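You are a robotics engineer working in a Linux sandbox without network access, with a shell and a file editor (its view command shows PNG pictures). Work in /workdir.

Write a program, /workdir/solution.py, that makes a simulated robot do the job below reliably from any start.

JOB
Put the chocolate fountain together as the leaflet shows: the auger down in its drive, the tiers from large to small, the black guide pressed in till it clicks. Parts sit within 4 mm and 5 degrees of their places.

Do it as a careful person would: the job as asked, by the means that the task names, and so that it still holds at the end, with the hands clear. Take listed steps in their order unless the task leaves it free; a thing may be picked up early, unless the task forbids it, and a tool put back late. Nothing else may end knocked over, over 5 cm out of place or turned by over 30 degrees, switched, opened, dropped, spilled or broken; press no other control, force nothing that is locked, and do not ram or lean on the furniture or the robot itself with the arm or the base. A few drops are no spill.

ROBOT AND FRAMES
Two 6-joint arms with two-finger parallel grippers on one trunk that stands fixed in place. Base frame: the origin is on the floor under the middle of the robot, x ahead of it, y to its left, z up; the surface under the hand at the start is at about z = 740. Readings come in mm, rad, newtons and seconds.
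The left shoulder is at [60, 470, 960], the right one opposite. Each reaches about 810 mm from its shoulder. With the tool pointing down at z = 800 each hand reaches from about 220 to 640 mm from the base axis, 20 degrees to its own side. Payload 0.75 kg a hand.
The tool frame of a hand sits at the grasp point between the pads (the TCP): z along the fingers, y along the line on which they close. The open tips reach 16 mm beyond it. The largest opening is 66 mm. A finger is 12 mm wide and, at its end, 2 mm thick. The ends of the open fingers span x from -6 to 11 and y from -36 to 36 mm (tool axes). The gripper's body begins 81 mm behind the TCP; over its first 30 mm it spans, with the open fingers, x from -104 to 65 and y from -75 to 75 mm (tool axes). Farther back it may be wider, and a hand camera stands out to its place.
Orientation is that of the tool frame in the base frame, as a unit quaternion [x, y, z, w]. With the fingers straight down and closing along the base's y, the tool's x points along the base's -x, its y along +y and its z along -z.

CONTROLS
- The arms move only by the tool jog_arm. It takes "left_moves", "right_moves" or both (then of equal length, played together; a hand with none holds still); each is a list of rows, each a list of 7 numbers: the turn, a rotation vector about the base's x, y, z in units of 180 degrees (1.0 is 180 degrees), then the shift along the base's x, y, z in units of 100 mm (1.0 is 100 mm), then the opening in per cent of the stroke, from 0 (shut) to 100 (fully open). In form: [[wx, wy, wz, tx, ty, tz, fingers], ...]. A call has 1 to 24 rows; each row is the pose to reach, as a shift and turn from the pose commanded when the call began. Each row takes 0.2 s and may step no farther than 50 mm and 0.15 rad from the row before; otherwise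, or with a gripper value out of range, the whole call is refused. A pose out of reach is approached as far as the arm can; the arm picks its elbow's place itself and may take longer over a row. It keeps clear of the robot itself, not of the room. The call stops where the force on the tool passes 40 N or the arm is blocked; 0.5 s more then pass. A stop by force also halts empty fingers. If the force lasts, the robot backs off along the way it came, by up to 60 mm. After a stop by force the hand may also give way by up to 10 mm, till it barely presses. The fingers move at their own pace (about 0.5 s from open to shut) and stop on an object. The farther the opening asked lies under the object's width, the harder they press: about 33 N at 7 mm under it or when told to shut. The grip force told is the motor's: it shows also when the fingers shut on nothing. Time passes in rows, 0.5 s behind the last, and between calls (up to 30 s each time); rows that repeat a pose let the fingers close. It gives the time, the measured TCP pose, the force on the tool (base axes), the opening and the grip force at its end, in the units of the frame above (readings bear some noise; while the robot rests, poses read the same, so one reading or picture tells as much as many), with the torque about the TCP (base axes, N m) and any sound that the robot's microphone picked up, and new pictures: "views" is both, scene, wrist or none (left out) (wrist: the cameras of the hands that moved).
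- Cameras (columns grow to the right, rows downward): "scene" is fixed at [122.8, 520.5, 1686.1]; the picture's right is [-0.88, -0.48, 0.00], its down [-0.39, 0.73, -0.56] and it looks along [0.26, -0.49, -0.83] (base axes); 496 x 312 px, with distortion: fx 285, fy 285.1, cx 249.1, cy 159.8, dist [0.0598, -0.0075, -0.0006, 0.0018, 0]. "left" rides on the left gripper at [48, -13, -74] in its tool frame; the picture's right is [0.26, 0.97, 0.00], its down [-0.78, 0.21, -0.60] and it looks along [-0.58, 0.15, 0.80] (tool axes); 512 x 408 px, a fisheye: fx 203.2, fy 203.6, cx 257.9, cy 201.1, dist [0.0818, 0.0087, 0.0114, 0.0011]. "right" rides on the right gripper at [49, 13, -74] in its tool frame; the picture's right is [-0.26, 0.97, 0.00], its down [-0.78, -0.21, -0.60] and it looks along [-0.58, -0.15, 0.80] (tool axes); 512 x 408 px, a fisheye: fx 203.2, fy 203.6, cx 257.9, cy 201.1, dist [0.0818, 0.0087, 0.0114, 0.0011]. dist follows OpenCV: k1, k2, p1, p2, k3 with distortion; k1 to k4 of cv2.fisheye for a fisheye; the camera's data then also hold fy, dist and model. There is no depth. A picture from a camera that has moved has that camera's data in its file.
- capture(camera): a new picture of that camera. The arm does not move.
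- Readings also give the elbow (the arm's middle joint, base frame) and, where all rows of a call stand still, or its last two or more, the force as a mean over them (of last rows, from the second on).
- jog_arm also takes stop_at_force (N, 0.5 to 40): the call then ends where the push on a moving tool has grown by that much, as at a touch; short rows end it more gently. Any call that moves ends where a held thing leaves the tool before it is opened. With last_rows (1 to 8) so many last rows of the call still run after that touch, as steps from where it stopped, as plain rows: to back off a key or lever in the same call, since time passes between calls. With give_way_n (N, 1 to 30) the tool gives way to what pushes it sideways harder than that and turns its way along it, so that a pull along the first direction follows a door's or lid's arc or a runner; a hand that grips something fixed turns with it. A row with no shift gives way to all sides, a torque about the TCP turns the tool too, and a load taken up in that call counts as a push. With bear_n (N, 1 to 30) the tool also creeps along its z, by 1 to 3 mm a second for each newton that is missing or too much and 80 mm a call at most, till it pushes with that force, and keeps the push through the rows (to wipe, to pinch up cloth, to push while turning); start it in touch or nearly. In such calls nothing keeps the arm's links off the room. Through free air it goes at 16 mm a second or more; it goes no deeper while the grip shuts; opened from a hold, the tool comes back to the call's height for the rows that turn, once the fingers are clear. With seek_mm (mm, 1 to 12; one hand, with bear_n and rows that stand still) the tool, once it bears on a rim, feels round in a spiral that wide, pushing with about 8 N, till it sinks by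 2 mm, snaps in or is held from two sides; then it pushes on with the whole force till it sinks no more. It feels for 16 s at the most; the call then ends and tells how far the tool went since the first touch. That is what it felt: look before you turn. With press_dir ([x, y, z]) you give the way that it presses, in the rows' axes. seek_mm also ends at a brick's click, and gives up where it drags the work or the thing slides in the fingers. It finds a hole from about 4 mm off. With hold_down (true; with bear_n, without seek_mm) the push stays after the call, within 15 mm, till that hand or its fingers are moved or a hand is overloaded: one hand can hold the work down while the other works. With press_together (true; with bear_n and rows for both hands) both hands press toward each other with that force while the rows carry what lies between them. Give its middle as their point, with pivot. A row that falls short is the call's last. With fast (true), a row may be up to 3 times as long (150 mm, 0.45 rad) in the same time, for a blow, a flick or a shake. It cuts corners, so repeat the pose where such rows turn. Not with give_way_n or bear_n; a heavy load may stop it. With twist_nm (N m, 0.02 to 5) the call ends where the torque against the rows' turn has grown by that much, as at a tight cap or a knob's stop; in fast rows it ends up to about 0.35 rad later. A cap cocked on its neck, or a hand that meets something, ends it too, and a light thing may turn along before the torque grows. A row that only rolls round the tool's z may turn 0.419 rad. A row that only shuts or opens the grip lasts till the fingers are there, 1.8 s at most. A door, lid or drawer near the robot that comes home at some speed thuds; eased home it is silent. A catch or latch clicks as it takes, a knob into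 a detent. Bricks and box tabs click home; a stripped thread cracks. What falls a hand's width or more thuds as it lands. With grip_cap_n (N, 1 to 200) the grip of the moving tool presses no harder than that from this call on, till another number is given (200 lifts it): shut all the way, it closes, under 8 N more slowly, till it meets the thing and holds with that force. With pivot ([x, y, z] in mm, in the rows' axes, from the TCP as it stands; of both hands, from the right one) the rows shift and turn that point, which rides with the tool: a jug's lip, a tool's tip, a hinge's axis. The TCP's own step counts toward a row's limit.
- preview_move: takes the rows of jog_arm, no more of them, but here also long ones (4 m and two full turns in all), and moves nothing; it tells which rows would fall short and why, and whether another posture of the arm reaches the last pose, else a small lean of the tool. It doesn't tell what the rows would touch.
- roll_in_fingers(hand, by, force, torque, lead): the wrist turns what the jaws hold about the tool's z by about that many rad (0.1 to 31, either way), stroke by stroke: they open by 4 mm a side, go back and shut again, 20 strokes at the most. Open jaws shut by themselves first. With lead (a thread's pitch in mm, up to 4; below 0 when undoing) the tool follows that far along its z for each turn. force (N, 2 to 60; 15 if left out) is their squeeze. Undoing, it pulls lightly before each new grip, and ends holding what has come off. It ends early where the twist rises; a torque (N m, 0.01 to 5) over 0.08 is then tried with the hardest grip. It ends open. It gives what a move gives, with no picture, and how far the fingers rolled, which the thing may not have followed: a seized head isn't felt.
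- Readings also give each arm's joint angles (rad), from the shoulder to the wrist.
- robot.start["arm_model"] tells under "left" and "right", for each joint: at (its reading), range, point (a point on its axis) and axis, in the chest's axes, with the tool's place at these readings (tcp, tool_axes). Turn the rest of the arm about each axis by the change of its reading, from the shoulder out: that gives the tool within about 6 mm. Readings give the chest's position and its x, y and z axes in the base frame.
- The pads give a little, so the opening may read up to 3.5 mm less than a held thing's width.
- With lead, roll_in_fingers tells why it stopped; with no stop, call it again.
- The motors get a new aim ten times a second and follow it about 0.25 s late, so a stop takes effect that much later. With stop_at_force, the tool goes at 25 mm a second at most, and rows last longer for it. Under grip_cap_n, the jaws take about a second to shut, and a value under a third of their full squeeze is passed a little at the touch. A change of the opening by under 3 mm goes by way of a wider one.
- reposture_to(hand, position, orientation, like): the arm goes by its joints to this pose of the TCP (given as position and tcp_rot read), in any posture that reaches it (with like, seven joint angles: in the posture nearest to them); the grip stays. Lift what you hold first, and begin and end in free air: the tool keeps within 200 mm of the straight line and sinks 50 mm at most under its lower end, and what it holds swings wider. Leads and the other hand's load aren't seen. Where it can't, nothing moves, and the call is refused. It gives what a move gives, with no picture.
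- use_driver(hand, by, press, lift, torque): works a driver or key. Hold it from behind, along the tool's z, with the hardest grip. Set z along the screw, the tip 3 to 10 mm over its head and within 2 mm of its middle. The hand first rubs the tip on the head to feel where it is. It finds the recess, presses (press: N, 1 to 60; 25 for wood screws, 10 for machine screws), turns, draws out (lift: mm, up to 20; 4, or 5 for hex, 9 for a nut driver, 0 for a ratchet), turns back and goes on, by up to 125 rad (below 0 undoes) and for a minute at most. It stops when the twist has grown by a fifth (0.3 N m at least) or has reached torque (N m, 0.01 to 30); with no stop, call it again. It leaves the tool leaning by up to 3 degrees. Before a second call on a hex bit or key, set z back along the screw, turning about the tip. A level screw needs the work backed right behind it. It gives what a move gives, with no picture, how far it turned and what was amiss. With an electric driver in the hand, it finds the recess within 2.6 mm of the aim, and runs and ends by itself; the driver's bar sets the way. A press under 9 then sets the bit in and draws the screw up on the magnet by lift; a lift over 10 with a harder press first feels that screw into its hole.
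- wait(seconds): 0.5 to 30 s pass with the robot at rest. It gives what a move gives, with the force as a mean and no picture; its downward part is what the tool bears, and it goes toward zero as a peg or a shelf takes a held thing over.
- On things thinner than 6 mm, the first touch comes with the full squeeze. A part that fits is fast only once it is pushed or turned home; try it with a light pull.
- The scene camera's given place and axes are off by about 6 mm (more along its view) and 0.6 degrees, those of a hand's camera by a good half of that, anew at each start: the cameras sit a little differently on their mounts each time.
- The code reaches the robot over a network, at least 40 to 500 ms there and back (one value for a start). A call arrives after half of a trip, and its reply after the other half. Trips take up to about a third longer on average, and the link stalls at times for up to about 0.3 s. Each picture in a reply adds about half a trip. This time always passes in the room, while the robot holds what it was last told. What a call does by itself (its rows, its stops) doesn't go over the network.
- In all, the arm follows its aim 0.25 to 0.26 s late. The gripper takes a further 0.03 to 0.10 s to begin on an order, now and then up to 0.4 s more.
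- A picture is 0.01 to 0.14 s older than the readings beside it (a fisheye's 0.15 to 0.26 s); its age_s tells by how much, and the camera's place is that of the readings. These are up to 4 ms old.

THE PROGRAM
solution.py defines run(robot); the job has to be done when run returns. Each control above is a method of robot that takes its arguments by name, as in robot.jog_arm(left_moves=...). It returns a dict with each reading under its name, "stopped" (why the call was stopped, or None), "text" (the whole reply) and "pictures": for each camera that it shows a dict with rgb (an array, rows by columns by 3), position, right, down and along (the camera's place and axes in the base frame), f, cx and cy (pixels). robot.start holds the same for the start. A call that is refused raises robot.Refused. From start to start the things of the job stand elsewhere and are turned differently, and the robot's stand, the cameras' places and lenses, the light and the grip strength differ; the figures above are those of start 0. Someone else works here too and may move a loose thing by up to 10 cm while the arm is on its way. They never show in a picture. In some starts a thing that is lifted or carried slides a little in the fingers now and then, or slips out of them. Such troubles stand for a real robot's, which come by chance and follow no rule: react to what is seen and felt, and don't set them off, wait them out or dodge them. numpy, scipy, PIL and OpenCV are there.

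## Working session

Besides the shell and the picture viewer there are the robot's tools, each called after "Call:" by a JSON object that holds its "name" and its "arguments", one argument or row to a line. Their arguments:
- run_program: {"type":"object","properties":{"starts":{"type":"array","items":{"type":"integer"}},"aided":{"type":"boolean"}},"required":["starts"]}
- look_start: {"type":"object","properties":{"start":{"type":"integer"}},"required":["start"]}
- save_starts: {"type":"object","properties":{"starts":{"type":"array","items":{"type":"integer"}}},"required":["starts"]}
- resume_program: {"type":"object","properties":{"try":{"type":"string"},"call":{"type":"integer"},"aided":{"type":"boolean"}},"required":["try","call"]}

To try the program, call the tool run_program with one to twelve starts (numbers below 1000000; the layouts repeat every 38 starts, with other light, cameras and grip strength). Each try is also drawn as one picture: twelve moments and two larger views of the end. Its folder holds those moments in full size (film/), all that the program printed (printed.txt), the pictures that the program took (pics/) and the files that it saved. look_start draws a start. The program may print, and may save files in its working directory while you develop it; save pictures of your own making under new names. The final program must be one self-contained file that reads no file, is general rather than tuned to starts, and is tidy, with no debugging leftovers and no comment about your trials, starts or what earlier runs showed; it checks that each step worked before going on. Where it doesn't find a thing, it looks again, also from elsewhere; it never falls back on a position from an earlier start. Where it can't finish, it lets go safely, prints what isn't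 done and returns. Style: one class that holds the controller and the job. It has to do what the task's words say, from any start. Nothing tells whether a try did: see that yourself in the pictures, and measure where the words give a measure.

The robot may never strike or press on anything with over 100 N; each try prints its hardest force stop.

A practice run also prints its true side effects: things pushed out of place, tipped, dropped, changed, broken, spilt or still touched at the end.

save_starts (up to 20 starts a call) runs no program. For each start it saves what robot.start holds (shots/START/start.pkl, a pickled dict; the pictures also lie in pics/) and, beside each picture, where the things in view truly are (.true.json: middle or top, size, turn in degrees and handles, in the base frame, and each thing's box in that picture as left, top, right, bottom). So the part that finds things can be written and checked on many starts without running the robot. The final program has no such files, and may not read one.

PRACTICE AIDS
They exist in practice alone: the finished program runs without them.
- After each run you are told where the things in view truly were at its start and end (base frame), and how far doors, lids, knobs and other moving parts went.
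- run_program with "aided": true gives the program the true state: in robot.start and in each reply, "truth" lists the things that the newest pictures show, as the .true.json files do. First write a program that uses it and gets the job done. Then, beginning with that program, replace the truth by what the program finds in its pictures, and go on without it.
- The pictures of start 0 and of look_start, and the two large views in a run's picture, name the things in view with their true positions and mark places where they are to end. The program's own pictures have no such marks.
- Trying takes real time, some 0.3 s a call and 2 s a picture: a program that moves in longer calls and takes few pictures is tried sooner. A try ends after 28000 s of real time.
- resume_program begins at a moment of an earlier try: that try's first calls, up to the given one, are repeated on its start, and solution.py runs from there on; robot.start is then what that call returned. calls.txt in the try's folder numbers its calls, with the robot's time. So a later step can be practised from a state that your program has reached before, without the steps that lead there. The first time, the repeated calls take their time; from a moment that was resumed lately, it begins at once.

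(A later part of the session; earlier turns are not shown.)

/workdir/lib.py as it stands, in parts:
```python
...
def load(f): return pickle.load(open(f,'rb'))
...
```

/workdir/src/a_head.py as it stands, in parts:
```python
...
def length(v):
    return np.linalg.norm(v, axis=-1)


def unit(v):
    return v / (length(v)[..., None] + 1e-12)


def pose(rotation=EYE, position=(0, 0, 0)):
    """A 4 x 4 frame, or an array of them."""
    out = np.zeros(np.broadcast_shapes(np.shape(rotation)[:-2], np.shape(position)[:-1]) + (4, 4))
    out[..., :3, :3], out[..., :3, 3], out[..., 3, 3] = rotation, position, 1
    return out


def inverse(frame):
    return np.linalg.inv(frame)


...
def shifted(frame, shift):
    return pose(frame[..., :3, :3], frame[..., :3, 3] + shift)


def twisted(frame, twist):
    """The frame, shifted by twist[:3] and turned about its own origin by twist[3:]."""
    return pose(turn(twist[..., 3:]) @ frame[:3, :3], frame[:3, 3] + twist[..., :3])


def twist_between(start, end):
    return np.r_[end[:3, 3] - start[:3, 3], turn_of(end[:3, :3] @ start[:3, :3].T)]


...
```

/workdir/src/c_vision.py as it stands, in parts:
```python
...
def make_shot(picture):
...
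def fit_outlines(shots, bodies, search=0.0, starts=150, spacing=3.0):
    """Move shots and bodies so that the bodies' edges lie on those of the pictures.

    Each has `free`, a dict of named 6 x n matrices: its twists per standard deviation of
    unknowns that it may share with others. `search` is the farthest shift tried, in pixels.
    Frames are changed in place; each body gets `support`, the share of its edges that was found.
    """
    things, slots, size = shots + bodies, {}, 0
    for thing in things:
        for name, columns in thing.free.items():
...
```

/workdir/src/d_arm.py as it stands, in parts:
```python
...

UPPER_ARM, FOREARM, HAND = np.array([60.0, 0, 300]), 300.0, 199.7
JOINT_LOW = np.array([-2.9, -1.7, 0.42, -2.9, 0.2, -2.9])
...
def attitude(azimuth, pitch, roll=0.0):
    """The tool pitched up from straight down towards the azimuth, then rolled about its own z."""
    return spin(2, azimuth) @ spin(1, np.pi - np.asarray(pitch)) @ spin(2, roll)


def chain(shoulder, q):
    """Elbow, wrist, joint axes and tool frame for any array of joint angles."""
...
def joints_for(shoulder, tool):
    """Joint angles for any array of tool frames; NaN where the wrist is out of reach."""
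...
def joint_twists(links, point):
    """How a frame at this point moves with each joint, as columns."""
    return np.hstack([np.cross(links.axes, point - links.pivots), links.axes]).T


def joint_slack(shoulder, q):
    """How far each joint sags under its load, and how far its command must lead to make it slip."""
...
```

```bash
cd /workdir && sed -i 's/np.array(\[60.0, 0, 300\])/np.array([59.55, 0, 300])/' src/d_arm.py && cat > t1.py <<'E'
from lib import *
import glob
np.set_printoptions(precision=3)
for st in (4,12,20):
  R={'left':[],'right':[]};M={'left':[],'right':[]};C=[]
  for f in sorted(glob.glob(f'runs/009_start{st}/snap*.pkl')):
    d=load(f); h=d['cam']; sd=1 if h=='left' else -1
    q=np.array(d[h+'_joint angles'])[[0,1,3,4,5,6]]*[-sd,1,1,-sd,1,-sd]; S=np.array([60,470*sd,960.])
    L=chain(S,q); T=pose(Rotation.from_quat(d[h+'_tcp_rot']).as_matrix(),d[h+'_position'])
    s=make_shot(d['pic']); C.append(d['chest position'])
    R[h].append(twist_between(L.tool,T)*[1,1,1,1e3,1e3,1e3]); M[h].append(twist_between(np.eye(4),inverse(L.tool)@s.frame)*[1,1,1,1e3,1e3,1e3])
  for h in R: print(st,h,np.mean(R[h],0),np.std(R[h],0),'\n      ',np.mean(M[h],0),np.std(M[h],0))
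  print(np.mean(C,0),np.std(C,0))
print(d['pic']['position'],d['pic']['right'],d['right_tcp_rot'],d['right_joint angles'])
# steadiness
for f in sorted(glob.glob(f'runs/010_start20/snap*.pkl'))[14:30]:
    d=load(f); print(d['left_position'],d['left_tcp_rot'],d['left_joint angles'],d['left_wrist_force'])
E
python t1.py
```

```text
4 left [ 0.079 -0.011  0.08  -0.663 -0.485  0.745] [0.184 0.333 0.34  1.326 1.392 1.383] 
       [  48.07   -12.452  -73.994 -543.962 -417.631 1263.874] [0.458 0.304 0.374 2.562 1.122 1.207]
4 right [ 0.181  0.039  0.129  0.597 -0.907 -0.592] [0.169 0.259 0.352 1.308 0.875 1.03 ] 
       [  48.503   13.579  -74.07  -449.646 -581.659 1760.328] [0.47  0.467 0.405 1.175 1.881 1.853]
[  0.   0. 960.] [0. 0. 0.]
12 left [ 0.172  0.071 -0.081 -0.155 -0.334  1.078] [0.2   0.259 0.385 0.776 1.503 1.003] 
       [  48.016  -12.77   -73.888 -544.539 -420.508 1261.66 ] [0.391 0.401 0.568 1.507 1.633 1.07 ]
12 right [ 0.1    0.055  0.099  0.804 -0.656 -0.608] [0.251 0.299 0.38  0.649 1.363 1.185] 
       [  47.874   13.622  -73.771 -447.408 -583.752 1757.919] [0.397 0.354 0.323 1.802 1.411 1.22 ]
[  0.   0. 960.] [0. 0. 0.]
20 left [ 0.115 -0.029  0.289 -0.969 -0.777  0.363] [0.29  0.288 0.331 1.183 0.642 0.907] 
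       [  48.384  -13.183  -74.191 -545.012 -418.529 1262.334] [0.354 0.298 0.502 1.457 1.297 1.309]
20 right [-0.007  0.148 -0.073  0.928 -0.63  -0.169] [0.165 0.243 0.463 1.175 1.286 0.841] 
       [  48.331   12.377  -73.78  -449.339 -581.804 1758.657] [0.462 0.243 0.44  1.899 1.22  1.302]
[  0.   -0.1 959.9] [0. 0. 0.]
[ 449.2 -262.4 1142.1] [-0.421  0.872  0.25 ] [-0.293, 0.902, 0.149, 0.28] [0.414, 0.18, 0.0, 1.304, 0.264, 1.065, -0.274]
[468.8, 170.7, 956.5] [0.309, 0.903, -0.098, 0.281] [0.623, 0.204, 0.0, 1.782, 0.044, 0.555, -0.066] [-2.2, 2.1, -0.8]
[468.8, 170.3, 955.7] [0.312, 0.903, -0.097, 0.28] [0.623, 0.204, 0.0, 1.782, 0.044, 0.555, -0.072] [-0.6, 1.4, -0.3]
[466.8, 168.1, 955.8] [0.313, 0.902, -0.096, 0.281] [0.63, 0.206, 0.0, 1.782, 0.038, 0.555, -0.065] [-0.8, 0.8, 0.7]
[465.2, 165.5, 955.5] [0.317, 0.901, -0.099, 0.28] [0.635, 0.206, 0.0, 1.782, 0.045, 0.555, -0.073] [-0.9, 1.1, 0.1]
[464.9, 165.1, 955.4] [0.317, 0.901, -0.1, 0.278] [0.635, 0.206, 0.0, 1.782, 0.051, 0.555, -0.079] [-1.5, 1.2, 0.6]
[465.4, 167.0, 954.9] [0.317, 0.902, -0.098, 0.278] [0.634, 0.206, 0.0, 1.782, 0.044, 0.559, -0.072] [-2.9, 2.6, -0.8]
[466.4, 169.1, 954.6] [0.315, 0.903, -0.096, 0.277] [0.628, 0.206, 0.0, 1.782, 0.044, 0.56, -0.075] [-3.3, 2.2, -0.5]
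[467.6, 168.9, 955.2] [0.313, 0.902, -0.097, 0.279] [0.627, 0.206, 0.0, 1.78, 0.044, 0.557, -0.072] [0.8, -0.6, 2.3]
[469.9, 171.6, 955.2] [0.31, 0.903, -0.098, 0.28] [0.618, 0.206, 0.0, 1.782, 0.051, 0.555, -0.077] [-1.5, -0.4, 0.7]
[470.7, 173.6, 954.8] [0.308, 0.904, -0.094, 0.279] [0.616, 0.206, 0.0, 1.782, 0.044, 0.555, -0.072] [-0.6, 0.4, 0.5]
[470.3, 173.3, 954.6] [0.308, 0.905, -0.096, 0.279] [0.616, 0.206, 0.0, 1.782, 0.047, 0.557, -0.073] [-0.8, 1.3, -0.2]
[470.2, 173.2, 954.5] [0.308, 0.905, -0.096, 0.279] [0.616, 0.208, 0.0, 1.782, 0.047, 0.557, -0.073] [-0.1, 1.5, 0.2]
[468.4, 171.5, 954.1] [0.31, 0.904, -0.095, 0.277] [0.621, 0.208, 0.0, 1.782, 0.044, 0.56, -0.072] [-0.7, 1.3, 0.3]
[467.9, 169.2, 954.3] [0.313, 0.903, -0.097, 0.278] [0.625, 0.208, 0.0, 1.782, 0.047, 0.555, -0.075] [1.2, -0.4, 2.0]
[466.4, 167.7, 954.0] [0.314, 0.902, -0.098, 0.279] [0.63, 0.208, 0.0, 1.784, 0.045, 0.553, -0.073] [1.0, -0.3, 1.4]
[464.7, 168.0, 952.2] [0.315, 0.903, -0.096, 0.276] [0.632, 0.208, 0.0, 1.787, 0.04, 0.555, -0.066] [0.4, -0.8, 1.1]
```

```bash
cd /workdir && cat > src/f_control.py <<'E'


class Fountain:
    """The controller of both arms and the job that they do."""

    def __init__(self, robot):
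        self.robot, self.things = robot, {}
        self.arms = [SimpleNamespace(name=name, side=side, offset=np.zeros(6), lead=np.zeros((2, 6)), aim=None,
                                     shoulder=np.add(robot.start["chest position"], [60, 470 * side, 0]),
                                     opening=STROKE, held=None, grip=None)
                     for name, side in (("left", 1), ("right", -1))]
        self.note(robot.start)
        for arm in self.arms:
            arm.mount = inverse(self.tool(arm)) @ make_shot(robot.start["pictures"][arm.name]).frame

    # ------------------------------------------------------------ readings and motion

    def note(self, reply):
        """Take over the readings of a reply; the tool's pose refines the coarse joint angles."""
        weights = np.array([4e-3] * 3 + [0.5] * 3)
        for arm in self.arms:
            signs = np.array([-arm.side, 1, 1, -arm.side, 1, -arm.side])
            q = np.delete(reply[f"{arm.name}_joint angles"], 2) * signs
            told = pose(Rotation.from_quat(reply[f"{arm.name}_tcp_rot"]).as_matrix(), reply[f"{arm.name}_position"])
            links = chain(arm.shoulder, q)
            slope = weights[:, None] * joint_twists(links, links.tool[:3, 3])
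            miss = weights * twist_between(links.tool, told)
            arm.read = q + np.linalg.solve(slope.T @ slope + np.eye(6), slope.T @ miss)
            arm.width = reply[f"{arm.name}_gripper_width"]
            arm.force = np.array(reply[f"{arm.name}_wrist_force"])
        return reply

    def joints(self, arm):
        return arm.read + arm.offset

    def tool(self, arm):
        return chain(arm.shoulder, self.joints(arm)).tool

    def other(self, arm):
        return self.arms[arm is self.arms[0]]

    def send(self, arm, aims, **options):
        """Command a row for each of these joint aims, with more rows where a step would be too long."""
        if arm.aim is None:
            here = chain(arm.shoulder, arm.read).tool
            self.note(self.robot.reposture_to(hand=arm.name, position=here[:3, 3].tolist(),
                                              orientation=Rotation.from_matrix(here[:3, :3]).as_quat().tolist()))
            arm.aim = joints_for(arm.shoulder, here)
        rows, last = [], arm.aim
        for aim in aims:
            step = twist_between(*chain(arm.shoulder, [last, aim]).tool)
            count = int(max(length(step[:3]) / 47, length(step[3:]) / 0.14)) + 1
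            rows.extend(np.linspace(last, aim, count + 1)[1:])
            last = aim
        for batch in np.array_split(rows, (len(rows) + 23) // 24):
            origin, *frames = chain(arm.shoulder, np.vstack([arm.aim, batch])).tool
            steps = np.array([twist_between(origin, frame) for frame in frames])
            moves = np.c_[steps[:, 3:] / np.pi, steps[:, :3] / 100, np.full(len(steps), arm.opening * 100 / STROKE)]
            reply = self.note(self.robot.jog_arm(**{f"{arm.name}_moves": moves.tolist()}, **options))
            arm.aim = batch[-1]
            if reply["stopped"]:
                arm.aim = None
                break
        return reply

    def drive(self, arm, path, learn=True, relax=0.5):
        """Follow a path of true joint angles, leading each joint by its sag and its friction."""
        aims, at, joints = [], arm.read, np.arange(6)
        for want in np.asarray(path) - arm.offset:
            way = np.where(np.abs(want - at) * LEVERS > 0.15, np.sign(want - at), 0)
            sag, play = joint_slack(arm.shoulder, want)
            lead = way * (play + arm.lead[(way > 0).astype(int), joints])
            aims.append(want - sag + lead)
            at = np.where(way != 0, want, at)
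        reply = self.send(arm, aims + [aims[-1]] * 2 + [aims[-1] - relax * lead])
        if learn and not reply["stopped"]:
            side = (way > 0).astype(int)
            arm.lead[side, joints] = np.clip(arm.lead[side, joints] + 0.7 * way * (want - arm.read), -0.6 * play, play)
        return reply
E
cat > solution.py <<'E'
import sys; sys.path.insert(0,'/workdir')
from lib import *
def run(robot):
    f=Fountain(robot); rng=np.random.default_rng(0); log=[]
    arm=f.arms[0]
    for relax,az,pitch,p in [(0.0,-20,60,[540,100,1080]),(0.5,-20,60,[540,100,1080]),(1.0,-20,60,[540,100,1080]),(0.5,-50,30,[400,200,1000])]:
        T=pose(attitude(np.radians(az),np.radians(pitch)),p); g=joints_for(arm.shoulder,T)
        f.drive(arm,np.linspace(f.joints(arm),g,10)[1:],relax=relax); print(relax,g.round(2))
        for size in [30,30,8,8,8,3,3,3,1,1,1]:
            G=shifted(T,size*unit(rng.normal(size=3))); g=joints_for(arm.shoulder,G); E=[]
            for k in range(3):
                q0=arm.read.copy(); l0=arm.lead.copy()
                f.drive(arm,np.linspace(f.joints(arm),g,(4 if k==0 and size>5 else 2))[1:],relax=relax)
                E.append(length(twist_between(G,f.tool(arm))[:3])); log.append((relax,size,k,q0,g,arm.read.copy(),l0))
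            print('  ',size,np.round(E,1),end='')
        print()
    pickle.dump(log,open('log.pkl','wb'))
E
```

```text
(no output)
```

Call:
{"name": "run_program", "arguments": {
  "starts": [4]
}}

```text
start 4: the program ran to its end; ended at 216 s after 137 calls; force stops 0; side effects: none; picture: runs/011_start4/film.png
truly, at the start (base frame, mm): fountain base middle [517.0, 103.0, 802.0], turned -90.0 degrees; fountain basin middle [489.0, 417.0, 773.0], turned -139.0 degrees; fountain column middle [608.0, -52.0, 846.0], turned 167.0 degrees; fountain auger middle [510.0, -212.0, 861.0], turned -90.0 degrees; large tier middle [353.0, -225.0, 775.0], turned 169.0 degrees; middle tier middle [359.0, -64.0, 772.0], turned 2.0 degrees; small tier middle [339.0, 97.0, 771.0], turned -83.0 degrees; fountain crown middle [291.0, 436.0, 768.0], turned 74.0 degrees; auger guide middle [543.0, -13.0, 771.0], turned -18.0 degrees; walnut serving board middle [438.0, 104.0, 747.0], turned -90.0 degrees; auger holder middle [510.0, -212.0, 776.0], turned -90.0 degrees
truly, at the end (base frame, mm): fountain base middle [517.0, 103.0, 802.0], turned -90.0 degrees; fountain basin middle [489.0, 417.0, 773.0], turned -139.0 degrees; fountain column middle [608.0, -52.0, 846.0], turned 167.0 degrees; fountain auger middle [510.0, -212.0, 861.0], turned -90.0 degrees; large tier middle [353.0, -225.0, 775.0], turned 169.0 degrees; middle tier middle [359.0, -64.0, 772.0], turned 2.0 degrees; small tier middle [339.0, 97.0, 771.0], turned -83.0 degrees; fountain crown middle [291.0, 436.0, 768.0], turned 74.0 degrees; auger guide middle [543.0, -13.0, 771.0], turned -18.0 degrees; walnut serving board middle [438.0, 104.0, 747.0], turned -90.0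 degrees; auger holder middle [510.0, -212.0, 776.0], turned -90.0 degrees
0.0 [-0.8  0.3  1.4  0.8  0.5 -0.9]
   30 [4.2 3.  2.7]   30 [2.2 1.4 0.7]   8 [1.4 1.  0.3]   8 [0.9 0.7 0.8]   8 [1.9 2.8 1.9]   3 [1.8 1.6 1.4]   3 [1.5 1.5 3.5]   3 [3.7 1.  1.4]   1 [1.2 5.1 2.7]   1 [2.6 3.1 1.4]   1 [2.3 2.1 1.3]
0.5 [-0.8  0.3  1.4  0.8  0.5 -0.9]
   30 [1.4 1.1 1.8]   30 [2.6 0.7 1.4]   8 [2.4 0.8 1.7]   8 [1.6 2.4 0.4]   8 [3.2 2.4 1.4]   3 [0.7 0.7 0.5]   3 [6.1 2.6 2.5]   3 [0.6 1.6 1. ]   1 [0.7 2.  2.6]   1 [0.9 0.7 1.1]   1 [1.2 1.4 2.1]
1.0 [-0.8  0.3  1.4  0.8  0.5 -0.9]
   30 [1.2 1.1 1.8]   30 [2.3 2.2 2.1]   8 [3.2 1.  3.7]   8 [1.8 3.9 1.4]   8 [2.6 1.5 0.5]   3 [1.9 2.1 3.4]   3 [0.3 0.8 1. ]   3 [2.8 0.8 1.1]   1 [3.2 0.9 1.6]   1 [1.4 1.5 2.9]   1 [1.1 5.  2.1]
0.5 [-0.6 -0.   1.9 -0.2  0.8  0.4]
   30 [1.1 0.9 1.6]   30 [1.9 1.7 1. ]   8 [2.9 2.3 1.3]   8 [1.3 1.  0.6]   8 [0.9 1.4 2.1]   3 [1.  0.4 0.4]   3 [1.5 1.8 0.5]   3 [1.3 0.9 0.7]   1 [0.7 1.2 0.9]   1 [1.4 1.  2.5]   1 [1.6 1.4 1.2]
```

```bash
cd /workdir && cat > t1.py <<'E'
from lib import *
L=load('runs/011_start4/log.pkl')
for relax,size,k,q0,g,q1,l0 in L[6:33]+L[45:66]+L[78:99]:
    way=np.sign(g-q0); side=(way>0).astype(int)
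    print(relax,size,k,' | '.join('%6.1f %5.1f %5.1f'%(1e3*(g-q0)[j],1e3*(q1-g)[j],1e3*l0[side[j],j]) for j in range(6)))
E
python t1.py
```

```text
0.0 8 0   47.2  -0.8   0.4 |  -62.7  -5.3  -1.1 |  161.2   9.9   0.3 |   55.9  17.1   3.5 | -104.1  -4.4   1.2 |  -65.9 -19.2   4.0
0.0 8 1    0.8   0.8   1.0 |    5.3   3.8  -0.6 |   -9.9  -8.5   3.7 |  -17.1  -9.3   3.5 |    4.4   8.0  -0.1 |   19.2  13.8   4.0
0.0 8 2   -0.8   1.1   0.6 |   -3.8   0.1  -4.8 |    8.5  -3.8  -4.5 |    9.3 -14.3  -2.1 |   -8.0   4.2  -1.9 |  -13.8  15.5  -2.4
0.0 8 0  -34.4   1.2   1.3 |  -15.3   2.8  -4.7 |   14.9  -3.7  -1.9 |   43.5  -5.3   3.5 |   21.7   1.4  -3.0 |  -55.9   6.8   4.0
0.0 8 1   -1.2   0.2   2.1 |   -2.8  -1.7  -2.8 |    3.7   1.0   0.7 |    5.3  -8.5   3.5 |   -1.4  -0.9   1.1 |   -6.8   7.0   4.0
0.0 8 2   -0.2  -0.5   2.3 |    1.7  -1.9  -3.3 |   -1.0   3.6  -2.2 |    8.5  12.2   3.5 |    0.9  -2.1  -3.0 |   -7.0 -12.1   4.0
0.0 8 0    5.3  -0.5   0.4 |   -2.4  -6.7  -4.0 |   16.3  10.6   0.0 |    1.7   6.8  -2.1 |  -12.2  -3.3   0.4 |   -3.2  -5.4  -2.4
0.0 8 1    0.5   1.8   0.8 |    6.7  -7.2  -2.0 |  -10.6   8.8   0.3 |   -6.8  -1.5  -2.1 |    3.3   1.8  -1.6 |    5.4   3.2  -2.4
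0.0 8 2   -1.8  -3.4   2.3 |    7.2  -1.0   3.1 |   -8.8   0.3   6.4 |    1.5  -1.2  -2.1 |   -1.8   1.7  -1.9 |   -3.2  -0.6  -2.4
0.0 3 0    9.4  -0.3  -0.4 |   13.2   3.0   3.7 |  -28.1  -0.2   6.6 |  -23.2  -1.7  -2.1 |    5.0  -1.7  -2.8 |   30.2   4.6  -2.4
0.0 3 1    0.3   0.5  -0.2 |   -3.0   2.5  -8.6 |    0.2  -3.6  -4.5 |    1.7  -5.2  -1.3 |    1.7   9.1  -1.6 |   -4.6   1.5  -2.4
0.0 3 2   -0.5  -2.6  -0.2 |   -2.5   2.4  -6.9 |    3.6  -4.8  -4.5 |    5.2   9.1   2.4 |   -9.1   4.1  -0.7 |   -1.5  -7.2  -1.4
0.0 3 0   15.1  -1.1  -0.6 |   -5.2   4.6  -5.2 |    6.9  -2.3  -1.1 |  -22.8  11.9  -2.1 |  -12.1  -1.8   2.1 |   25.5  -9.7  -2.4
0.0 3 1    1.1   1.2   0.2 |   -4.6   1.5  -2.0 |    2.3   1.1   0.5 |  -11.9  -1.9   3.5 |    1.8  -0.7  -3.0 |    9.7   5.6   4.0
0.0 3 2   -1.2   1.1  -1.5 |   -1.5   0.1  -1.0 |   -1.1  -8.1   6.5 |    1.9  -0.1  -2.1 |    0.7   3.7  -2.5 |   -5.6   2.5  -2.4
0.0 3 0   -5.2   1.5  -0.7 |   12.9   6.0   1.6 |  -14.8  -0.1   0.8 |   -7.2  -2.2   2.2 |    6.3  -1.7  -2.5 |    5.1   1.5   0.1
0.0 3 1   -1.5   1.0   0.4 |   -6.0  -1.4  -0.9 |    0.1  -0.5  -0.2 |    2.2  -4.1  -2.1 |    1.7   3.0  -1.4 |   -1.5   1.8  -0.6
0.0 3 2   -1.0  -2.9   1.1 |    1.4   0.5  -2.6 |    0.5   0.1  -0.2 |    4.1   1.7   0.8 |   -3.0   2.1   0.8 |   -1.8  -2.5   0.6
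0.0 1 0    2.2  -1.6  -0.7 |   -7.6  -0.4  -1.9 |   15.1  -2.5  -0.2 |    8.3   1.6  -0.4 |   -7.4   3.8   2.3 |   -9.3   1.2  -1.1
0.0 1 1    1.6  -0.6   0.5 |    0.4  -0.3  -2.9 |    2.5  13.4   1.5 |   -1.6  -1.1   0.7 |   -3.8 -12.2   5.0 |   -1.2  -2.5  -0.3
0.0 1 2    0.6   2.5   0.9 |    0.3   0.1  -2.7 |  -13.4   7.4   0.8 |    1.1   1.9  -1.5 |   12.2  -6.7  -3.0 |    2.5  -0.7  -0.9
0.0 1 0   -5.9  -0.9  -1.0 |   -3.3   2.6  -2.2 |   -5.3 -11.9   5.9 |    0.2  -1.9  -2.1 |    9.9  12.7   1.7 |   -2.4  -1.3  -0.3
0.0 1 1    0.9  -0.5  -0.8 |   -2.6   0.2  -0.4 |   11.9 -10.3  -4.5 |    1.9  -6.8  -2.1 |  -12.7   9.4  -3.0 |    1.3  11.6  -0.4
0.0 1 2    0.5   3.1  -0.5 |   -0.2   0.4  -0.2 |   10.3   3.7   2.7 |    6.8  -5.1   2.7 |   -9.4  -8.6   3.6 |  -11.6   9.6  -1.2
0.0 1 0   -2.9   2.1  -1.5 |   -1.0  -3.1  -0.2 |   -1.6   1.3  -2.4 |    6.6   0.5   3.5 |    7.4   3.6  -3.0 |  -11.3   0.2   4.0
0.0 1 1   -2.1  -2.6  -0.0 |    3.1  -3.5  -2.8 |   -1.3   1.3  -1.5 |   -0.5   2.4  -0.1 |   -3.6   1.4  -2.4 |   -0.2  -2.6   4.0
0.0 1 2    2.6  -2.5  -1.5 |    3.5   0.7  -0.3 |   -1.3   0.4  -0.6 |   -2.4   2.3  -0.1 |   -1.4   1.8  -1.4 |    2.6  -4.5  -2.4
0.5 8 0  -12.0  -0.6  -0.3 |  -22.4   4.1  -8.7 |   17.8   2.5  -4.5 |   13.2   6.5  -0.1 |   12.2   0.8  -3.0 |  -11.9 -13.8  -0.1
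0.5 8 1    0.6  -1.3  -1.5 |   -4.1  -5.6  -5.9 |   -2.5   3.1   3.6 |   -6.5   4.0  -1.2 |   -0.8   1.4  -2.9 |   13.8  -7.0  -2.4
0.5 8 2    1.3  -1.1  -0.6 |    5.6  -1.1   1.4 |   -3.1  -1.5   5.7 |   -4.0  -7.6   1.6 |   -1.4   0.4  -1.9 |    7.0  11.2   2.5
0.5 3 0    1.6   2.2   0.1 |   19.8  -3.5   2.2 |   -6.5   5.6   4.7 |   19.3  -2.8  -2.1 |   -8.6  -7.2  -1.6 |  -24.8   4.5  -2.4
0.5 3 1   -2.2   0.8  -0.8 |    3.5   1.7   4.7 |   -5.6  -1.7   7.5 |    2.8  -4.5  -0.1 |    7.2  -0.0  -3.0 |   -4.5   3.7   0.8
0.5 3 2   -0.8  -0.9  -0.2 |   -1.7   1.4  -9.8 |    1.7  -2.0  -4.5 |    4.5  -0.6   3.0 |    0.0   1.9  -3.0 |   -3.7   3.4   3.3
0.5 3 0   -9.8   2.1  -0.9 |  -10.0   9.6  -8.8 |   11.7   1.0  -3.1 |   12.9  -1.0   3.4 |    4.7  -4.0  -3.0 |  -19.8   3.6   4.0
0.5 3 1   -2.1   0.6   0.6 |   -9.6  -4.2  -2.1 |   -1.0   0.9   6.3 |    1.0   3.5   3.5 |    4.0  -0.2  -0.2 |   -3.6  -6.7   4.0
0.5 3 2   -0.6  -1.0   1.0 |    4.2   6.6   3.5 |   -0.9  -5.8   7.0 |   -3.5  -2.8  -2.1 |    0.2  -1.7  -0.1 |    6.7   4.1  -2.4
0.5 3 0    2.2  -0.4  -1.4 |   -8.6  -1.6  -5.0 |   10.6   4.7  -3.8 |    4.7   5.9   1.1 |   -1.1  -4.0  -3.0 |   -6.1  -1.2  -0.7
0.5 3 1    0.4  -0.5  -1.1 |    1.6  -2.1  -1.2 |   -4.7   3.1   2.9 |   -5.9   0.9  -2.1 |    4.0   5.9  -0.1 |    1.2  -1.4  -2.4
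0.5 3 2    0.5   0.2  -0.8 |    2.1  -0.8   0.3 |   -3.1   1.0   5.0 |   -0.9  -9.8  -1.4 |   -5.9  -2.1  -3.0 |    1.4  10.9  -2.4
0.5 1 0    2.3   0.7  -0.9 |   13.3  -0.8   0.9 |  -15.1   1.1   5.7 |    5.4  -8.5  -2.1 |    1.5  -0.5  -3.0 |   -5.3   9.2  -1.6
0.5 1 1   -0.7  -0.0   0.3 |    0.8   3.0   1.5 |   -1.1  -5.9   6.5 |    8.5   5.5   3.5 |    0.5  -1.0  -2.7 |   -9.2  -4.5   4.0
0.5 1 2    0.0  -0.3  -1.4 |   -3.0   2.8  -6.1 |    5.9   1.1  -4.5 |   -5.5  -0.3  -2.1 |    1.0   3.2  -2.7 |    4.5   2.4  -2.4
0.5 1 0   -0.4  -1.8   0.3 |   -5.7  -0.9  -4.1 |   -1.0   1.3   2.4 |   -2.2   1.0  -2.1 |   -0.8   0.9  -3.0 |    0.4  -4.5  -2.4
0.5 1 1    1.8  -0.1  -1.4 |    0.9   2.5  -0.7 |   -1.3  -5.5   3.4 |   -1.0  -2.8  -1.4 |   -0.9   4.1  -2.3 |    4.5  -0.4  -2.4
0.5 1 2    0.1  -1.6  -1.3 |   -2.5   2.6  -4.8 |    5.5  -5.8  -4.5 |    2.8  -2.7  -0.4 |   -4.1   4.1   0.5 |    0.4   2.7  -2.1
0.5 1 0    2.4  -2.3  -1.3 |   -5.8  -0.6  -3.0 |   14.8   0.9  -0.4 |    8.5   0.6   1.5 |   -8.7   1.7   3.4 |   -9.3  -2.7   0.8
0.5 1 1    2.3   0.7   0.3 |    0.6  -0.4  -2.4 |   -0.9  -1.3  -0.5 |   -0.6 -13.4  -2.1 |   -1.7  -5.6   4.6 |    2.7  14.3  -2.1
0.5 1 2   -0.7  -3.4  -0.9 |    0.4  -0.1  -2.2 |    1.3   2.5  -1.0 |   13.4   3.4   1.1 |    5.6   7.5  -3.0 |  -14.3  -6.7  -1.0
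1.0 8 0   27.8  -0.9  -1.5 |  -11.4  -0.4  -3.0 |   25.7  -6.7  -4.3 |   -9.8  -5.8   1.6 |  -31.6   4.0  -0.2 |   16.5   9.6   4.0
1.0 8 1    0.9   0.0  -0.9 |    0.4   2.3  -1.1 |    6.7  -3.4   0.4 |    5.8 -15.3   2.7 |   -4.0   1.9   2.6 |   -9.6  16.4   3.1
1.0 8 2   -0.0   0.0  -0.4 |   -2.3  -0.5  -3.3 |    3.4   0.6   2.7 |   15.3   2.5   3.5 |   -1.9   1.7   3.9 |  -16.4  -0.7   4.0
1.0 3 0  -16.9   1.4  -0.4 |   19.3  -4.2  -2.7 |  -17.7   3.8   2.6 |   17.0  -4.8   1.7 |    8.8   3.4  -2.7 |  -25.3   7.5   3.5
1.0 3 1   -1.4  -1.2   0.6 |    4.2   4.7   0.2 |   -3.8  -5.7   5.3 |    4.8  -4.6   3.5 |   -3.4  -1.8   5.0 |   -7.5   2.6   4.0
1.0 3 2    1.2   1.1  -0.9 |   -4.7   1.2  -3.7 |    5.7   5.4   2.3 |    4.6  -0.7   3.5 |    1.8   0.3  -3.0 |   -2.6  -0.5   4.0
1.0 3 0    0.6   0.1  -1.5 |  -10.8   0.5  -2.9 |   -3.2  -0.9   1.3 |   -9.9  -4.1  -2.1 |    3.8   1.0  -3.0 |   13.1   3.8  -2.4
1.0 3 1   -0.1  -0.4  -0.2 |   -0.5  -3.0  -2.5 |    0.9   4.4  -1.5 |    4.1   2.5   3.5 |   -1.0  -3.8   3.8 |   -3.8  -1.3   3.6
1.0 3 2    0.4   0.4  -1.5 |    3.0  -2.6  -3.1 |   -4.4   3.4   0.6 |   -2.5  -7.9  -2.1 |    3.8  -1.8  -3.0 |    1.3  11.0  -2.4
1.0 3 0    2.7  -1.7  -1.5 |   17.7  -0.7  -1.3 |  -29.8   5.8   3.0 |   -8.2  -2.5  -2.1 |    7.8   0.6  -1.7 |    8.3   3.4  -2.4
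1.0 3 1    1.7  -0.1  -0.3 |    0.7  -0.5  -0.8 |   -5.8  -1.5   7.0 |    2.5  -1.2   1.7 |   -0.6   0.4   1.1 |   -3.4   0.7   2.7
1.0 3 2    0.1   0.3  -0.2 |    0.5   2.4  -0.5 |    1.5  -0.8  -4.5 |    1.2   2.7   2.5 |   -0.4  -0.0   1.1 |   -0.7   3.3   3.2
1.0 1 0   -0.2   4.7  -0.2 |  -10.4   3.9  -4.6 |   21.3   2.2  -3.9 |   11.5  -6.2   0.6 |   -9.1  -9.4   1.1 |  -19.9  10.9   3.2
1.0 1 1   -4.7   2.3  -0.2 |   -3.9  -0.2  -1.9 |   -2.2   2.1   6.0 |    6.2  -1.3   3.5 |    9.4  -4.5  -2.2 |  -10.9   1.1   4.0
1.0 1 2   -2.3  -3.3   1.4 |    0.2  -0.1  -2.2 |   -2.1   0.6   7.5 |    1.3   2.8   3.5 |    4.5   1.4   1.0 |   -1.1  -2.6   4.0
1.0 1 0    1.4   2.9  -0.2 |    0.4  -0.4  -2.2 |   -4.6  -0.7   7.5 |   -5.3 -10.8  -2.1 |    2.5   2.4  -0.0 |    5.1  12.6  -2.4
1.0 1 1   -2.9   3.0  -0.8 |    0.4   0.0  -1.9 |    0.7   1.2  -4.5 |   10.8  -5.7   1.5 |   -2.4  -1.2  -3.0 |  -12.6   8.9   4.0
1.0 1 2   -3.0   1.1   1.2 |   -0.0  -0.6  -2.0 |   -1.2  -5.4   7.0 |    5.7   1.3   3.5 |    1.2   2.1  -1.7 |   -8.9   0.5   4.0
1.0 1 0   -1.0  -1.6   2.0 |    4.6  -0.7  -1.9 |    5.2  -0.5  -4.5 |    3.0  -3.0   2.6 |   -4.9   1.4  -3.0 |   -5.5   1.6   4.0
1.0 1 1    1.6  -1.0  -1.5 |    0.7  -1.0  -1.4 |    0.5  11.2  -4.1 |    3.0  -0.8   3.5 |   -1.4   1.4  -2.0 |   -1.6  -0.4   4.0
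1.0 1 2    1.0  -1.4  -0.8 |    1.0  -0.9  -0.7 |  -11.2   4.7   3.2 |    0.8   2.8   3.5 |   -1.4   3.3  -1.1 |    0.4  -5.6  -2.4
```

```bash
cd /workdir && ls runs/010_start20 | head -20; head -c 600 runs/010_start20/calls.txt; cat > t1.py <<'E'
from lib import *
import glob, kin
fs=sorted(glob.glob('runs/010_start20/snap*.pkl')); D=[load(f) for f in fs]; h='left'
def T(q): p,R=kin.fk(h,q)[:2]; return pose(R,p)
A=T(D[0]['tag'])
for a,b in zip(D,D[1:]):
    t=twist_between(T(a['tag']),T(b['tag'])); t=np.r_[np.round(t[:3],1),np.round(t[3:]/np.pi,3)*np.pi]; A=twisted(A,t)
    q=kin.ik(h,A[:3,3],A[:3,:3]); r=np.array(b['left_joint angles']); I=[0,1,3,4,5,6]
    print(((b['tag']-D[0]['tag'])*1e3)[I].round(),((q-D[0]['tag'])*1e3)[I].round(),((r-D[0]['tag'])*1e3)[I].round())
E
python t1.py
```

```text
calls.txt
film
film.png
pics
printed.txt
snap000.pkl
snap001.pkl
snap002.pkl
snap003.pkl
snap004.pkl
snap005.pkl
snap006.pkl
snap007.pkl
snap008.pkl
snap009.pkl
snap010.pkl
snap011.pkl
snap012.pkl
snap013.pkl
snap014.pkl
1 1.6 s jog_arm
2 3.3 s reposture_to
3 4.2 s jog_arm
4 4.3 s capture
5 5.2 s jog_arm
6 5.4 s capture
7 6.4 s jog_arm
8 6.5 s capture
9 7.3 s jog_arm
10 7.3 s capture
11 8.1 s jog_arm
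12 8.2 s capture
13 8.9 s jog_arm
14 9.0 s capture
15 9.8 s jog_arm
16 9.8 s capture
17 10.6 s jog_arm
18 10.7 s capture
19 11.5 s jog_arm
20 11.5 s capture
21 12.4 s jog_arm
22 12.4 s capture
23 13.2 s jog_arm
24 13.3 s capture
25 14.1 s jog_arm
26 14.1 s capture
27 14.9 s jog_arm
28 15.0 s capture
29 15.7 s jog_arm
30 15.8 s capture
31 16.6 s jog_arm
32 16.6 s capture
33 17.4 s jog_arm
34 17.5 s capture
35 18.2 [  0. -12.   0.   0.   0.   0.] [  0. -12.  -1.  -1.   1.   1.] [-2.  3. -1. -4.  6. -2.]
[  0. -24.   0.   0.   0.   0.] [  0. -24.  -1.  -2.   2.   1.] [ 0.  3.  1. -0.  5. -1.]
[  0. -36.   0.   0.   0.   0.] [  0. -35.  -2.  -2.   3.   2.] [ 0.  3.  3. -6.  5.  3.]
[  0. -48.   0.   0.   0.   0.] [  1. -47.  -3.  -3.   4.   3.] [ 0. -9.  3. -2.  5.  5.]
[  0. -60.   0.   0.   0.   0.] [  1. -59.  -3.  -4.   5.   3.] [  2. -19.   3.  -9.   5.   8.]
[  0. -72.   0.   0.   0.   0.] [  1. -70.  -4.  -5.   7.   4.] [  2. -31.   3.  -2.   6.   6.]
[  0. -84.   0.   0.   0.   0.] [  1. -82.  -5.  -6.   8.   5.] [  2. -42.   3.  -6.   6.   5.]
[  0. -72.   0.   0.   0.   0.] [  1. -70.  -4.  -5.   7.   4.] [  2. -42.   3.   1.   6.  -1.]
[  0. -60.   0.   0.   0.   0.] [  1. -59.  -3.  -4.   5.   3.] [  0. -42.   3.   1.   3.  -2.]
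[  0. -48.   0.   0.   0.   0.] [  1. -47.  -3.  -3.   4.   3.] [  0. -42.   3.  -4.   5.   1.]
[  0. -36.   0.   0.   0.   0.] [  0. -35.  -2.  -2.   3.   2.] [  0. -33.   3.   8.   5.  -8.]
[  0. -24.   0.   0.   0.   0.] [  0. -24.  -1.  -2.   2.   1.] [  0. -19.   3.  10.   3.  -9.]
[  0. -12.   0.   0.   0.   0.] [  0. -12.  -1.  -1.   1.   1.] [  0. -11.   3.  -0.   3.   5.]
[0. 0. 0. 0. 0. 0.] [ 0. -0.  0.  0. -0.  0.] [ 0.  5.  3. -0.  1.  5.]
[5. 0. 0. 0. 0. 0.] [ 5. -0.  0.  2.  0. -3.] [ 0.  5.  3. -0.  1. -1.]
[10.  0.  0.  0.  0.  0.] [ 9. -0.  0.  4.  0. -6.] [ 7.  7.  3. -6.  1.  6.]
[15.  0.  0.  0.  0.  0.] [14. -0.  0.  6.  0. -9.] [12.  7.  3.  1.  1. -2.]
[11.  0.  0.  0.  0.  0.] [  9.  -0.   0.   7.   0. -11.] [12.  7.  3.  7.  1. -8.]
[7. 0. 0. 0. 0. 0.] [  5.  -0.   0.   8.   0. -13.] [11.  7.  3. -0.  5. -1.]
[3. 0. 0. 0. 0. 0.] [  1.   0.  -0.   9.   0. -15.] [ 5.  7.  3. -0.  6. -4.]
[-1.  0.  0.  0.  0.  0.] [ -3.   0.  -0.  10.   0. -16.] [ 4.  7.  1. -0.  3. -1.]
[-5.  0.  0.  0.  0.  0.] [ -7.   0.  -0.  11.   1. -18.] [-5.  7.  3.  7.  1. -6.]
[-9.  0.  0.  0.  0.  0.] [-11.   0.  -1.  12.   1. -20.] [-7.  7.  3. -0.  1. -1.]
[-5.  0.  0.  0.  0.  0.] [ -7.   0.  -0.  11.   1. -18.] [-7.  7.  3.  3.  3. -2.]
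[-1.  0.  0.  0.  0.  0.] [ -3.   0.  -0.  10.   0. -16.] [-7.  9.  3.  3.  3. -2.]
[3. 0. 0. 0. 0. 0.] [  1.   0.  -0.   9.   0. -15.] [-2.  9.  3. -0.  6. -1.]
[7. 0. 0. 0. 0. 0.] [  5.  -0.   0.   8.   0. -13.] [ 2.  9.  3.  3.  1. -4.]
[11.  0.  0.  0.  0.  0.] [  9.  -0.   0.   7.   0. -11.] [ 7.  9.  5.  1. -1. -2.]
[11.  0. 10.  0.  0.  0.] [  9.   0.   9.   8.   2. -12.] [ 9.  9.  8. -4.  1.  5.]
[11.  0. 20.  0.  0.  0.] [  9.   1.  18.   9.   4. -12.] [ 9.  9. 17. -6.  1.  5.]
[11.  0. 30.  0.  0.  0.] [  9.   1.  27.   9.   6. -13.] [11.  9. 33. -7. -1.  6.]
[11.  0. 22.  0.  0.  0.] [  8.   1.  19.  12.   5. -15.] [11.  9. 33. -7.  3.  6.]
[11.  0. 14.  0.  0.  0.] [  8.   1.  12.  15.   4. -17.] [11.  9. 26. -2.  5. -1.]
[11.  0.  6.  0.  0.  0.] [  7.   1.   4.  18.   3. -19.] [11.  9. 15. -4.  1.  5.]
[11.  0. -2.  0.  0.  0.] [  7.   0.  -3.  21.   2. -21.] [11.  9. 10. -9.  5. 10.]
[ 11.   0. -10.   0.   0.   0.] [  6.   0. -10.  23.   1. -23.] [12. 10.  1.  3.  5. -6.]
[ 11.   0. -18.   0.   0.   0.] [  6.  -0. -17.  26.  -1. -25.] [11. 10. -7. -0.  5. -1.]
[ 11.   0. -18.   0.  10.   0.] [  6.   0. -18.  26.  11. -24.] [11. 10. -7. -6.  5.  5.]
[ 11.   0. -18.   0.  20.   0.] [  6.   0. -19.  25.  23. -23.] [11. 10. -9. -6. 22.  6.]
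[ 11.   0. -18.   0.  30.   0.] [  6.   1. -20.  24.  36. -21.] [ 11.  10. -11.  -6.  27.   6.]
[ 11.   0. -18.   0.  22.   0.] [  6.   1. -21.  23.  29. -21.] [ 11.  10. -11.  -4.  31.   6.]
[ 11.   0. -18.   0.  14.   0.] [  6.   1. -22.  22.  23. -20.] [ 11.  10. -13.  -6.  29.   6.]
[ 11.   0. -18.   0.   6.   0.] [  7.   2. -23.  20.  16. -20.] [ 11.  10. -13.  -4.  10.   6.]
[ 11.   0. -18.   0.  -2.   0.] [  7.   2. -24.  19.  10. -19.] [ 11.  10. -13.  -0.   3.   3.]
[ 11.   0. -18.   0. -10.   0.] [  7.   3. -25.  17.   4. -19.] [ 11.  10. -13.  -2.  -2.   3.]
```

```bash
cd /workdir && cat > solution.py <<'E'
import sys; sys.path.insert(0,'/workdir')
from lib import *
def run(robot):
    f=Fountain(robot); rng=np.random.default_rng(0); log=[]
    arm=f.arms[0]
    T=pose(attitude(np.radians(-20),np.radians(60)),[540,100,1080]); g=joints_for(arm.shoulder,T)
    f.drive(arm,np.linspace(f.joints(arm),g,10)[1:],relax=1)
    a0=arm.aim.copy()
    def do(tag,d,n=1):
        r=f.send(arm,[a0+np.array(d)/1000]*n); log.append((tag,np.array(d,float),(arm.read-a0)*1000,arm.force,r['left_position'],r['left_joint angles']))
    for k in range(5): do('zero',[0]*6)
    for k in range(8): do('tiny',rng.normal(size=6)*.02)
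    for k in range(12): do('all+',np.array([8,30,20,10,15,10])+k*1.0)
    for k in range(4): do('hold',np.array([8,30,20,10,15,10])+11,5)
    for k in range(8): do('AB',np.array([20,50,40,20,30,20])*(-1)**k,3)
    pickle.dump(log,open('log.pkl','wb'))
    print(robot.preview_move(left_moves=[[0,0,0,0.1,0,0,100]]))
    print(robot.jog_arm(left_moves=[[0,0,0,0.1,0,0,100]])['text'])
E
```

```text
(no output)
```

Call:
{"name": "run_program", "arguments": {
  "starts": [4]
}}

```text
start 4: the program ran to its end; ended at 46 s after 41 calls; force stops 0; side effects: none; picture: runs/012_start4/film.png
truly, at the start (base frame, mm): fountain base middle [517.0, 103.0, 802.0], turned -90.0 degrees; fountain basin middle [489.0, 417.0, 773.0], turned -139.0 degrees; fountain column middle [608.0, -52.0, 846.0], turned 167.0 degrees; fountain auger middle [510.0, -212.0, 861.0], turned -90.0 degrees; large tier middle [353.0, -225.0, 775.0], turned 169.0 degrees; middle tier middle [359.0, -64.0, 772.0], turned 2.0 degrees; small tier middle [339.0, 97.0, 771.0], turned -83.0 degrees; fountain crown middle [291.0, 436.0, 768.0], turned 74.0 degrees; auger guide middle [543.0, -13.0, 771.0], turned -18.0 degrees; walnut serving board middle [438.0, 104.0, 747.0], turned -90.0 degrees; auger holder middle [510.0, -212.0, 776.0], turned -90.0 degrees
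truly, at the end (base frame, mm): fountain base middle [517.0, 103.0, 802.0], turned -90.0 degrees; fountain basin middle [489.0, 417.0, 773.0], turned -139.0 degrees; fountain column middle [608.0, -52.0, 846.0], turned 167.0 degrees; fountain auger middle [510.0, -212.0, 861.0], turned -90.0 degrees; large tier middle [353.0, -225.0, 775.0], turned 169.0 degrees; middle tier middle [359.0, -64.0, 772.0], turned 2.0 degrees; small tier middle [339.0, 97.0, 771.0], turned -83.0 degrees; fountain crown middle [291.0, 436.0, 768.0], turned 74.0 degrees; auger guide middle [543.0, -13.0, 771.0], turned -18.0 degrees; auger holder middle [510.0, -212.0, 776.0], turned -90.0 degrees; walnut serving board middle [438.0, 104.0, 747.0], turned -90.0 degrees; fountain leaflet middle [757.0, -27.0, 873.0], turned -89.0 degrees
{'stopped': None, 'text': 'every row is in reach', 'every row is in reach': '', 'pictures': {}}
t: 46.3
left_position: [538.3, 87.9, 1127.4]
left_tcp_rot: [0.139, 0.833, -0.133, 0.519]
left_wrist_force: [-3.3, 2.1, -1.7]
left_wrist_torque: [0.07, 0.08, 0.07]
left_gripper_width: 65.9
left_finger_force: 0.0
left_joint angles: [0.778, 0.281, 0.0, 1.354, -0.714, 0.511, 0.892]
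left_elbow: [160.0, 371.0, 1231.9]
right_position: [331.7, -122.4, 1020.9]
right_tcp_rot: [0.001, 1.0, -0.003, -0.004]
right_wrist_force: [0.2, 0.1, 0.2]
right_wrist_torque: [-0.02, 0.0, -0.03]
right_gripper_width: 65.9
right_finger_force: 0.1
right_joint angles: [0.906, 0.291, 0.0, 1.311, 0.003, 1.55, 0.906]
right_elbow: [148.0, -357.0, 1230.0]
left joints allow a turn about the tool's z of: [3.84, -2.094]
chest position: [0.0, 0.0, 960.0]
chest axes: [[1.0, 0.0, 0.0], [0.0, 1.0, 0.0], [0.0, 0.0, 1.0]]
```

```bash
cd /workdir && cat > t1.py <<'E'
from lib import *
for tag,d,r,F,p,q in load('runs/012_start4/log.pkl'): print(tag,d.round(),r,F,p)
E
python t1.py
```

```text
zero [0. 0. 0. 0. 0. 0.] [-1.8 17.8 12.  -2.9  3.  -1.8] [ 0.3 -0.6  0.2] [538.0, 100.8, 1081.0]
zero [0. 0. 0. 0. 0. 0.] [-1.8 17.8 12.  -2.9  3.  -1.8] [-0.6 -1.2 -0.4] [538.0, 100.8, 1081.0]
zero [0. 0. 0. 0. 0. 0.] [-1.8 17.8 12.  -2.9  3.  -1.8] [ 0.1 -0.1 -0.5] [538.0, 100.8, 1081.0]
zero [0. 0. 0. 0. 0. 0.] [-1.7 17.7 12.2 -3.1  3.1 -1.8] [ 0.7 -0.1 -0.3] [538.0, 100.9, 1081.0]
zero [0. 0. 0. 0. 0. 0.] [-1.7 17.7 12.2 -3.1  3.1 -1.8] [ 0.  -0.5 -0.5] [538.0, 100.9, 1081.0]
tiny [ 0. -0.  0.  0. -0.  0.] [-2.1 17.7 11.8 -3.1  4.7 -1.8] [ 0.6 -1.3 -1. ] [537.9, 100.9, 1081.0]
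tiny [ 0.  0. -0. -0. -0.  0.] [-2.1 17.6 11.8 -3.1  4.7 -1.8] [ 0.1 -0.4  0.1] [537.9, 100.9, 1081.1]
tiny [-0. -0. -0. -0. -0. -0.] [-1.9 17.5 11.8 -3.2  4.9 -2.1] [ 1.2 -1.4 -0.6] [537.9, 101.0, 1081.1]
tiny [ 0.  0. -0.  0. -0.  0.] [-1.9 17.5 11.8 -3.2  4.9 -2.1] [ 0.4 -1.1  0. ] [537.9, 101.0, 1081.1]
tiny [ 0.  0. -0. -0. -0.  0.] [-1.9 17.5 11.8 -3.2  4.9 -2.1] [0.6 0.1 0.1] [537.9, 101.0, 1081.1]
tiny [-0. -0. -0.  0.  0.  0.] [-1.9 17.4 11.7 -3.2  4.9 -2.1] [-1.1  0.2 -0.6] [537.9, 101.0, 1081.2]
tiny [-0. -0.  0.  0. -0.  0.] [-1.9 17.4 11.7 -3.5  4.9 -0.5] [-0.1 -0.9 -0.6] [537.9, 101.0, 1081.2]
tiny [ 0.  0.  0. -0.  0.  0.] [-2.  17.4 11.8 -3.6  4.9 -0.5] [ 0.7 -0.9  0.6] [537.8, 101.0, 1081.1]
all+ [ 8. 30. 20. 10. 15. 10.] [ 5.4 28.1 25.7  1.9 14.8 11.9] [ 0.7 -0.7  2.4] [540.3, 107.0, 1067.8]
all+ [ 9. 31. 21. 11. 16. 11.] [ 7.4 29.7 29.1  4.8 14.8 12. ] [ 0.8 -1.4  1.2] [540.8, 108.5, 1065.5]
all+ [10. 32. 22. 12. 17. 12.] [ 8.7 33.2 29.1  4.8 14.8 12. ] [0.2 1.1 2.4] [541.4, 108.9, 1063.4]
all+ [11. 33. 23. 13. 18. 13.] [ 8.9 38.6 31.  10.6 14.9 11.8] [-1.1  0.9  0.6] [542.1, 109.0, 1059.8]
all+ [12. 34. 24. 14. 19. 14.] [10.7 39.3 30.9 11.7 14.5 13.9] [-1.9  0.   0.3] [543.0, 109.7, 1059.5]
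all+ [13. 35. 25. 15. 20. 15.] [12.8 42.  30.6  8.5 20.8 15.5] [-1.7  2.6  0. ] [543.8, 111.5, 1057.2]
all+ [14. 36. 26. 16. 21. 16.] [12.8 42.4 30.8 11.9 20.7 10. ] [-1.7  1.1  0.6] [544.1, 111.7, 1057.1]
all+ [15. 37. 27. 17. 22. 17.] [12.9 45.6 30.2 15.8 23.9 11.8] [-0.5  1.6  0.7] [544.6, 112.1, 1055.5]
all+ [16. 38. 28. 18. 23. 18.] [14.2 45.6 30.6 15.7 23.8 11.9] [-0.7  0.1  1.1] [544.9, 112.8, 1055.3]
all+ [17. 39. 29. 19. 24. 19.] [15.8 48.1 31.1 17.7 24.  13.9] [-0.7  1.   0.7] [545.5, 113.7, 1053.7]
all+ [18. 40. 30. 20. 25. 20.] [16.  48.2 32.8 22.9 23.7 14. ] [ 1.5 -1.5  2.6] [545.8, 114.2, 1053.3]
all+ [19. 41. 31. 21. 26. 21.] [16.1 48.5 33.1 23.1 24.  14.2] [-0.2 -0.1  0.7] [545.8, 114.3, 1053.0]
hold [19. 41. 31. 21. 26. 21.] [16.4 48.8 34.1 23.  23.9 14.1] [-0.2 -1.5  1.3] [545.9, 114.5, 1052.3]
hold [19. 41. 31. 21. 26. 21.] [16.4 49.  34.6 22.4 24.4 16.6] [0.  0.5 1.1] [545.7, 114.6, 1051.9]
hold [19. 41. 31. 21. 26. 21.] [16.6 50.  34.2 22.5 25.7 16.9] [-1.4  0.1  0.6] [545.7, 114.8, 1051.4]
hold [19. 41. 31. 21. 26. 21.] [16.9 50.1 35.7 22.6 25.7 16.7] [-0.8  0.2  0.5] [545.7, 115.0, 1050.7]
AB [20. 50. 40. 20. 30. 20.] [16.9 57.8 37.7 18.8 32.2 16. ] [ 0.5 -0.6  1.3] [545.8, 115.8, 1044.3]
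AB [-20. -50. -40. -20. -30. -20.] [-18.6   0.2 -39.2 -26.2 -18.2 -14.1] [-0.1  0.8 -2. ] [533.4, 85.1, 1115.9]
AB [20. 50. 40. 20. 30. 20.] [13.4 59.7 34.4 11.8 34.  19.1] [ 0.6 -0.7  2.7] [544.5, 113.7, 1043.9]
AB [-20. -50. -40. -20. -30. -20.] [-17.2  -7.3 -21.8 -14.4 -28.2 -28.4] [ 1.3 -1.4 -0.7] [532.1, 87.0, 1114.4]
AB [20. 50. 40. 20. 30. 20.] [23.  45.3 56.8 17.5 21.1 20.7] [ 0.2 -1.8  2.5] [544.7, 119.9, 1044.3]
AB [-20. -50. -40. -20. -30. -20.] [-17.8 -12.7 -27.  -29.6 -20.2  -5.2] [ 0.7 -0.5 -2.2] [530.9, 87.5, 1118.1]
AB [20. 50. 40. 20. 30. 20.] [19.1 52.5 41.  13.9 29.1 19.1] [-0.1 -0.5  1.2] [545.5, 116.9, 1046.0]
AB [-20. -50. -40. -20. -30. -20.] [-16.9  -3.  -36.9 -33.3 -21.2  -7.1] [ 1.4 -2.1 -0.6] [533.0, 85.7, 1116.6]
```

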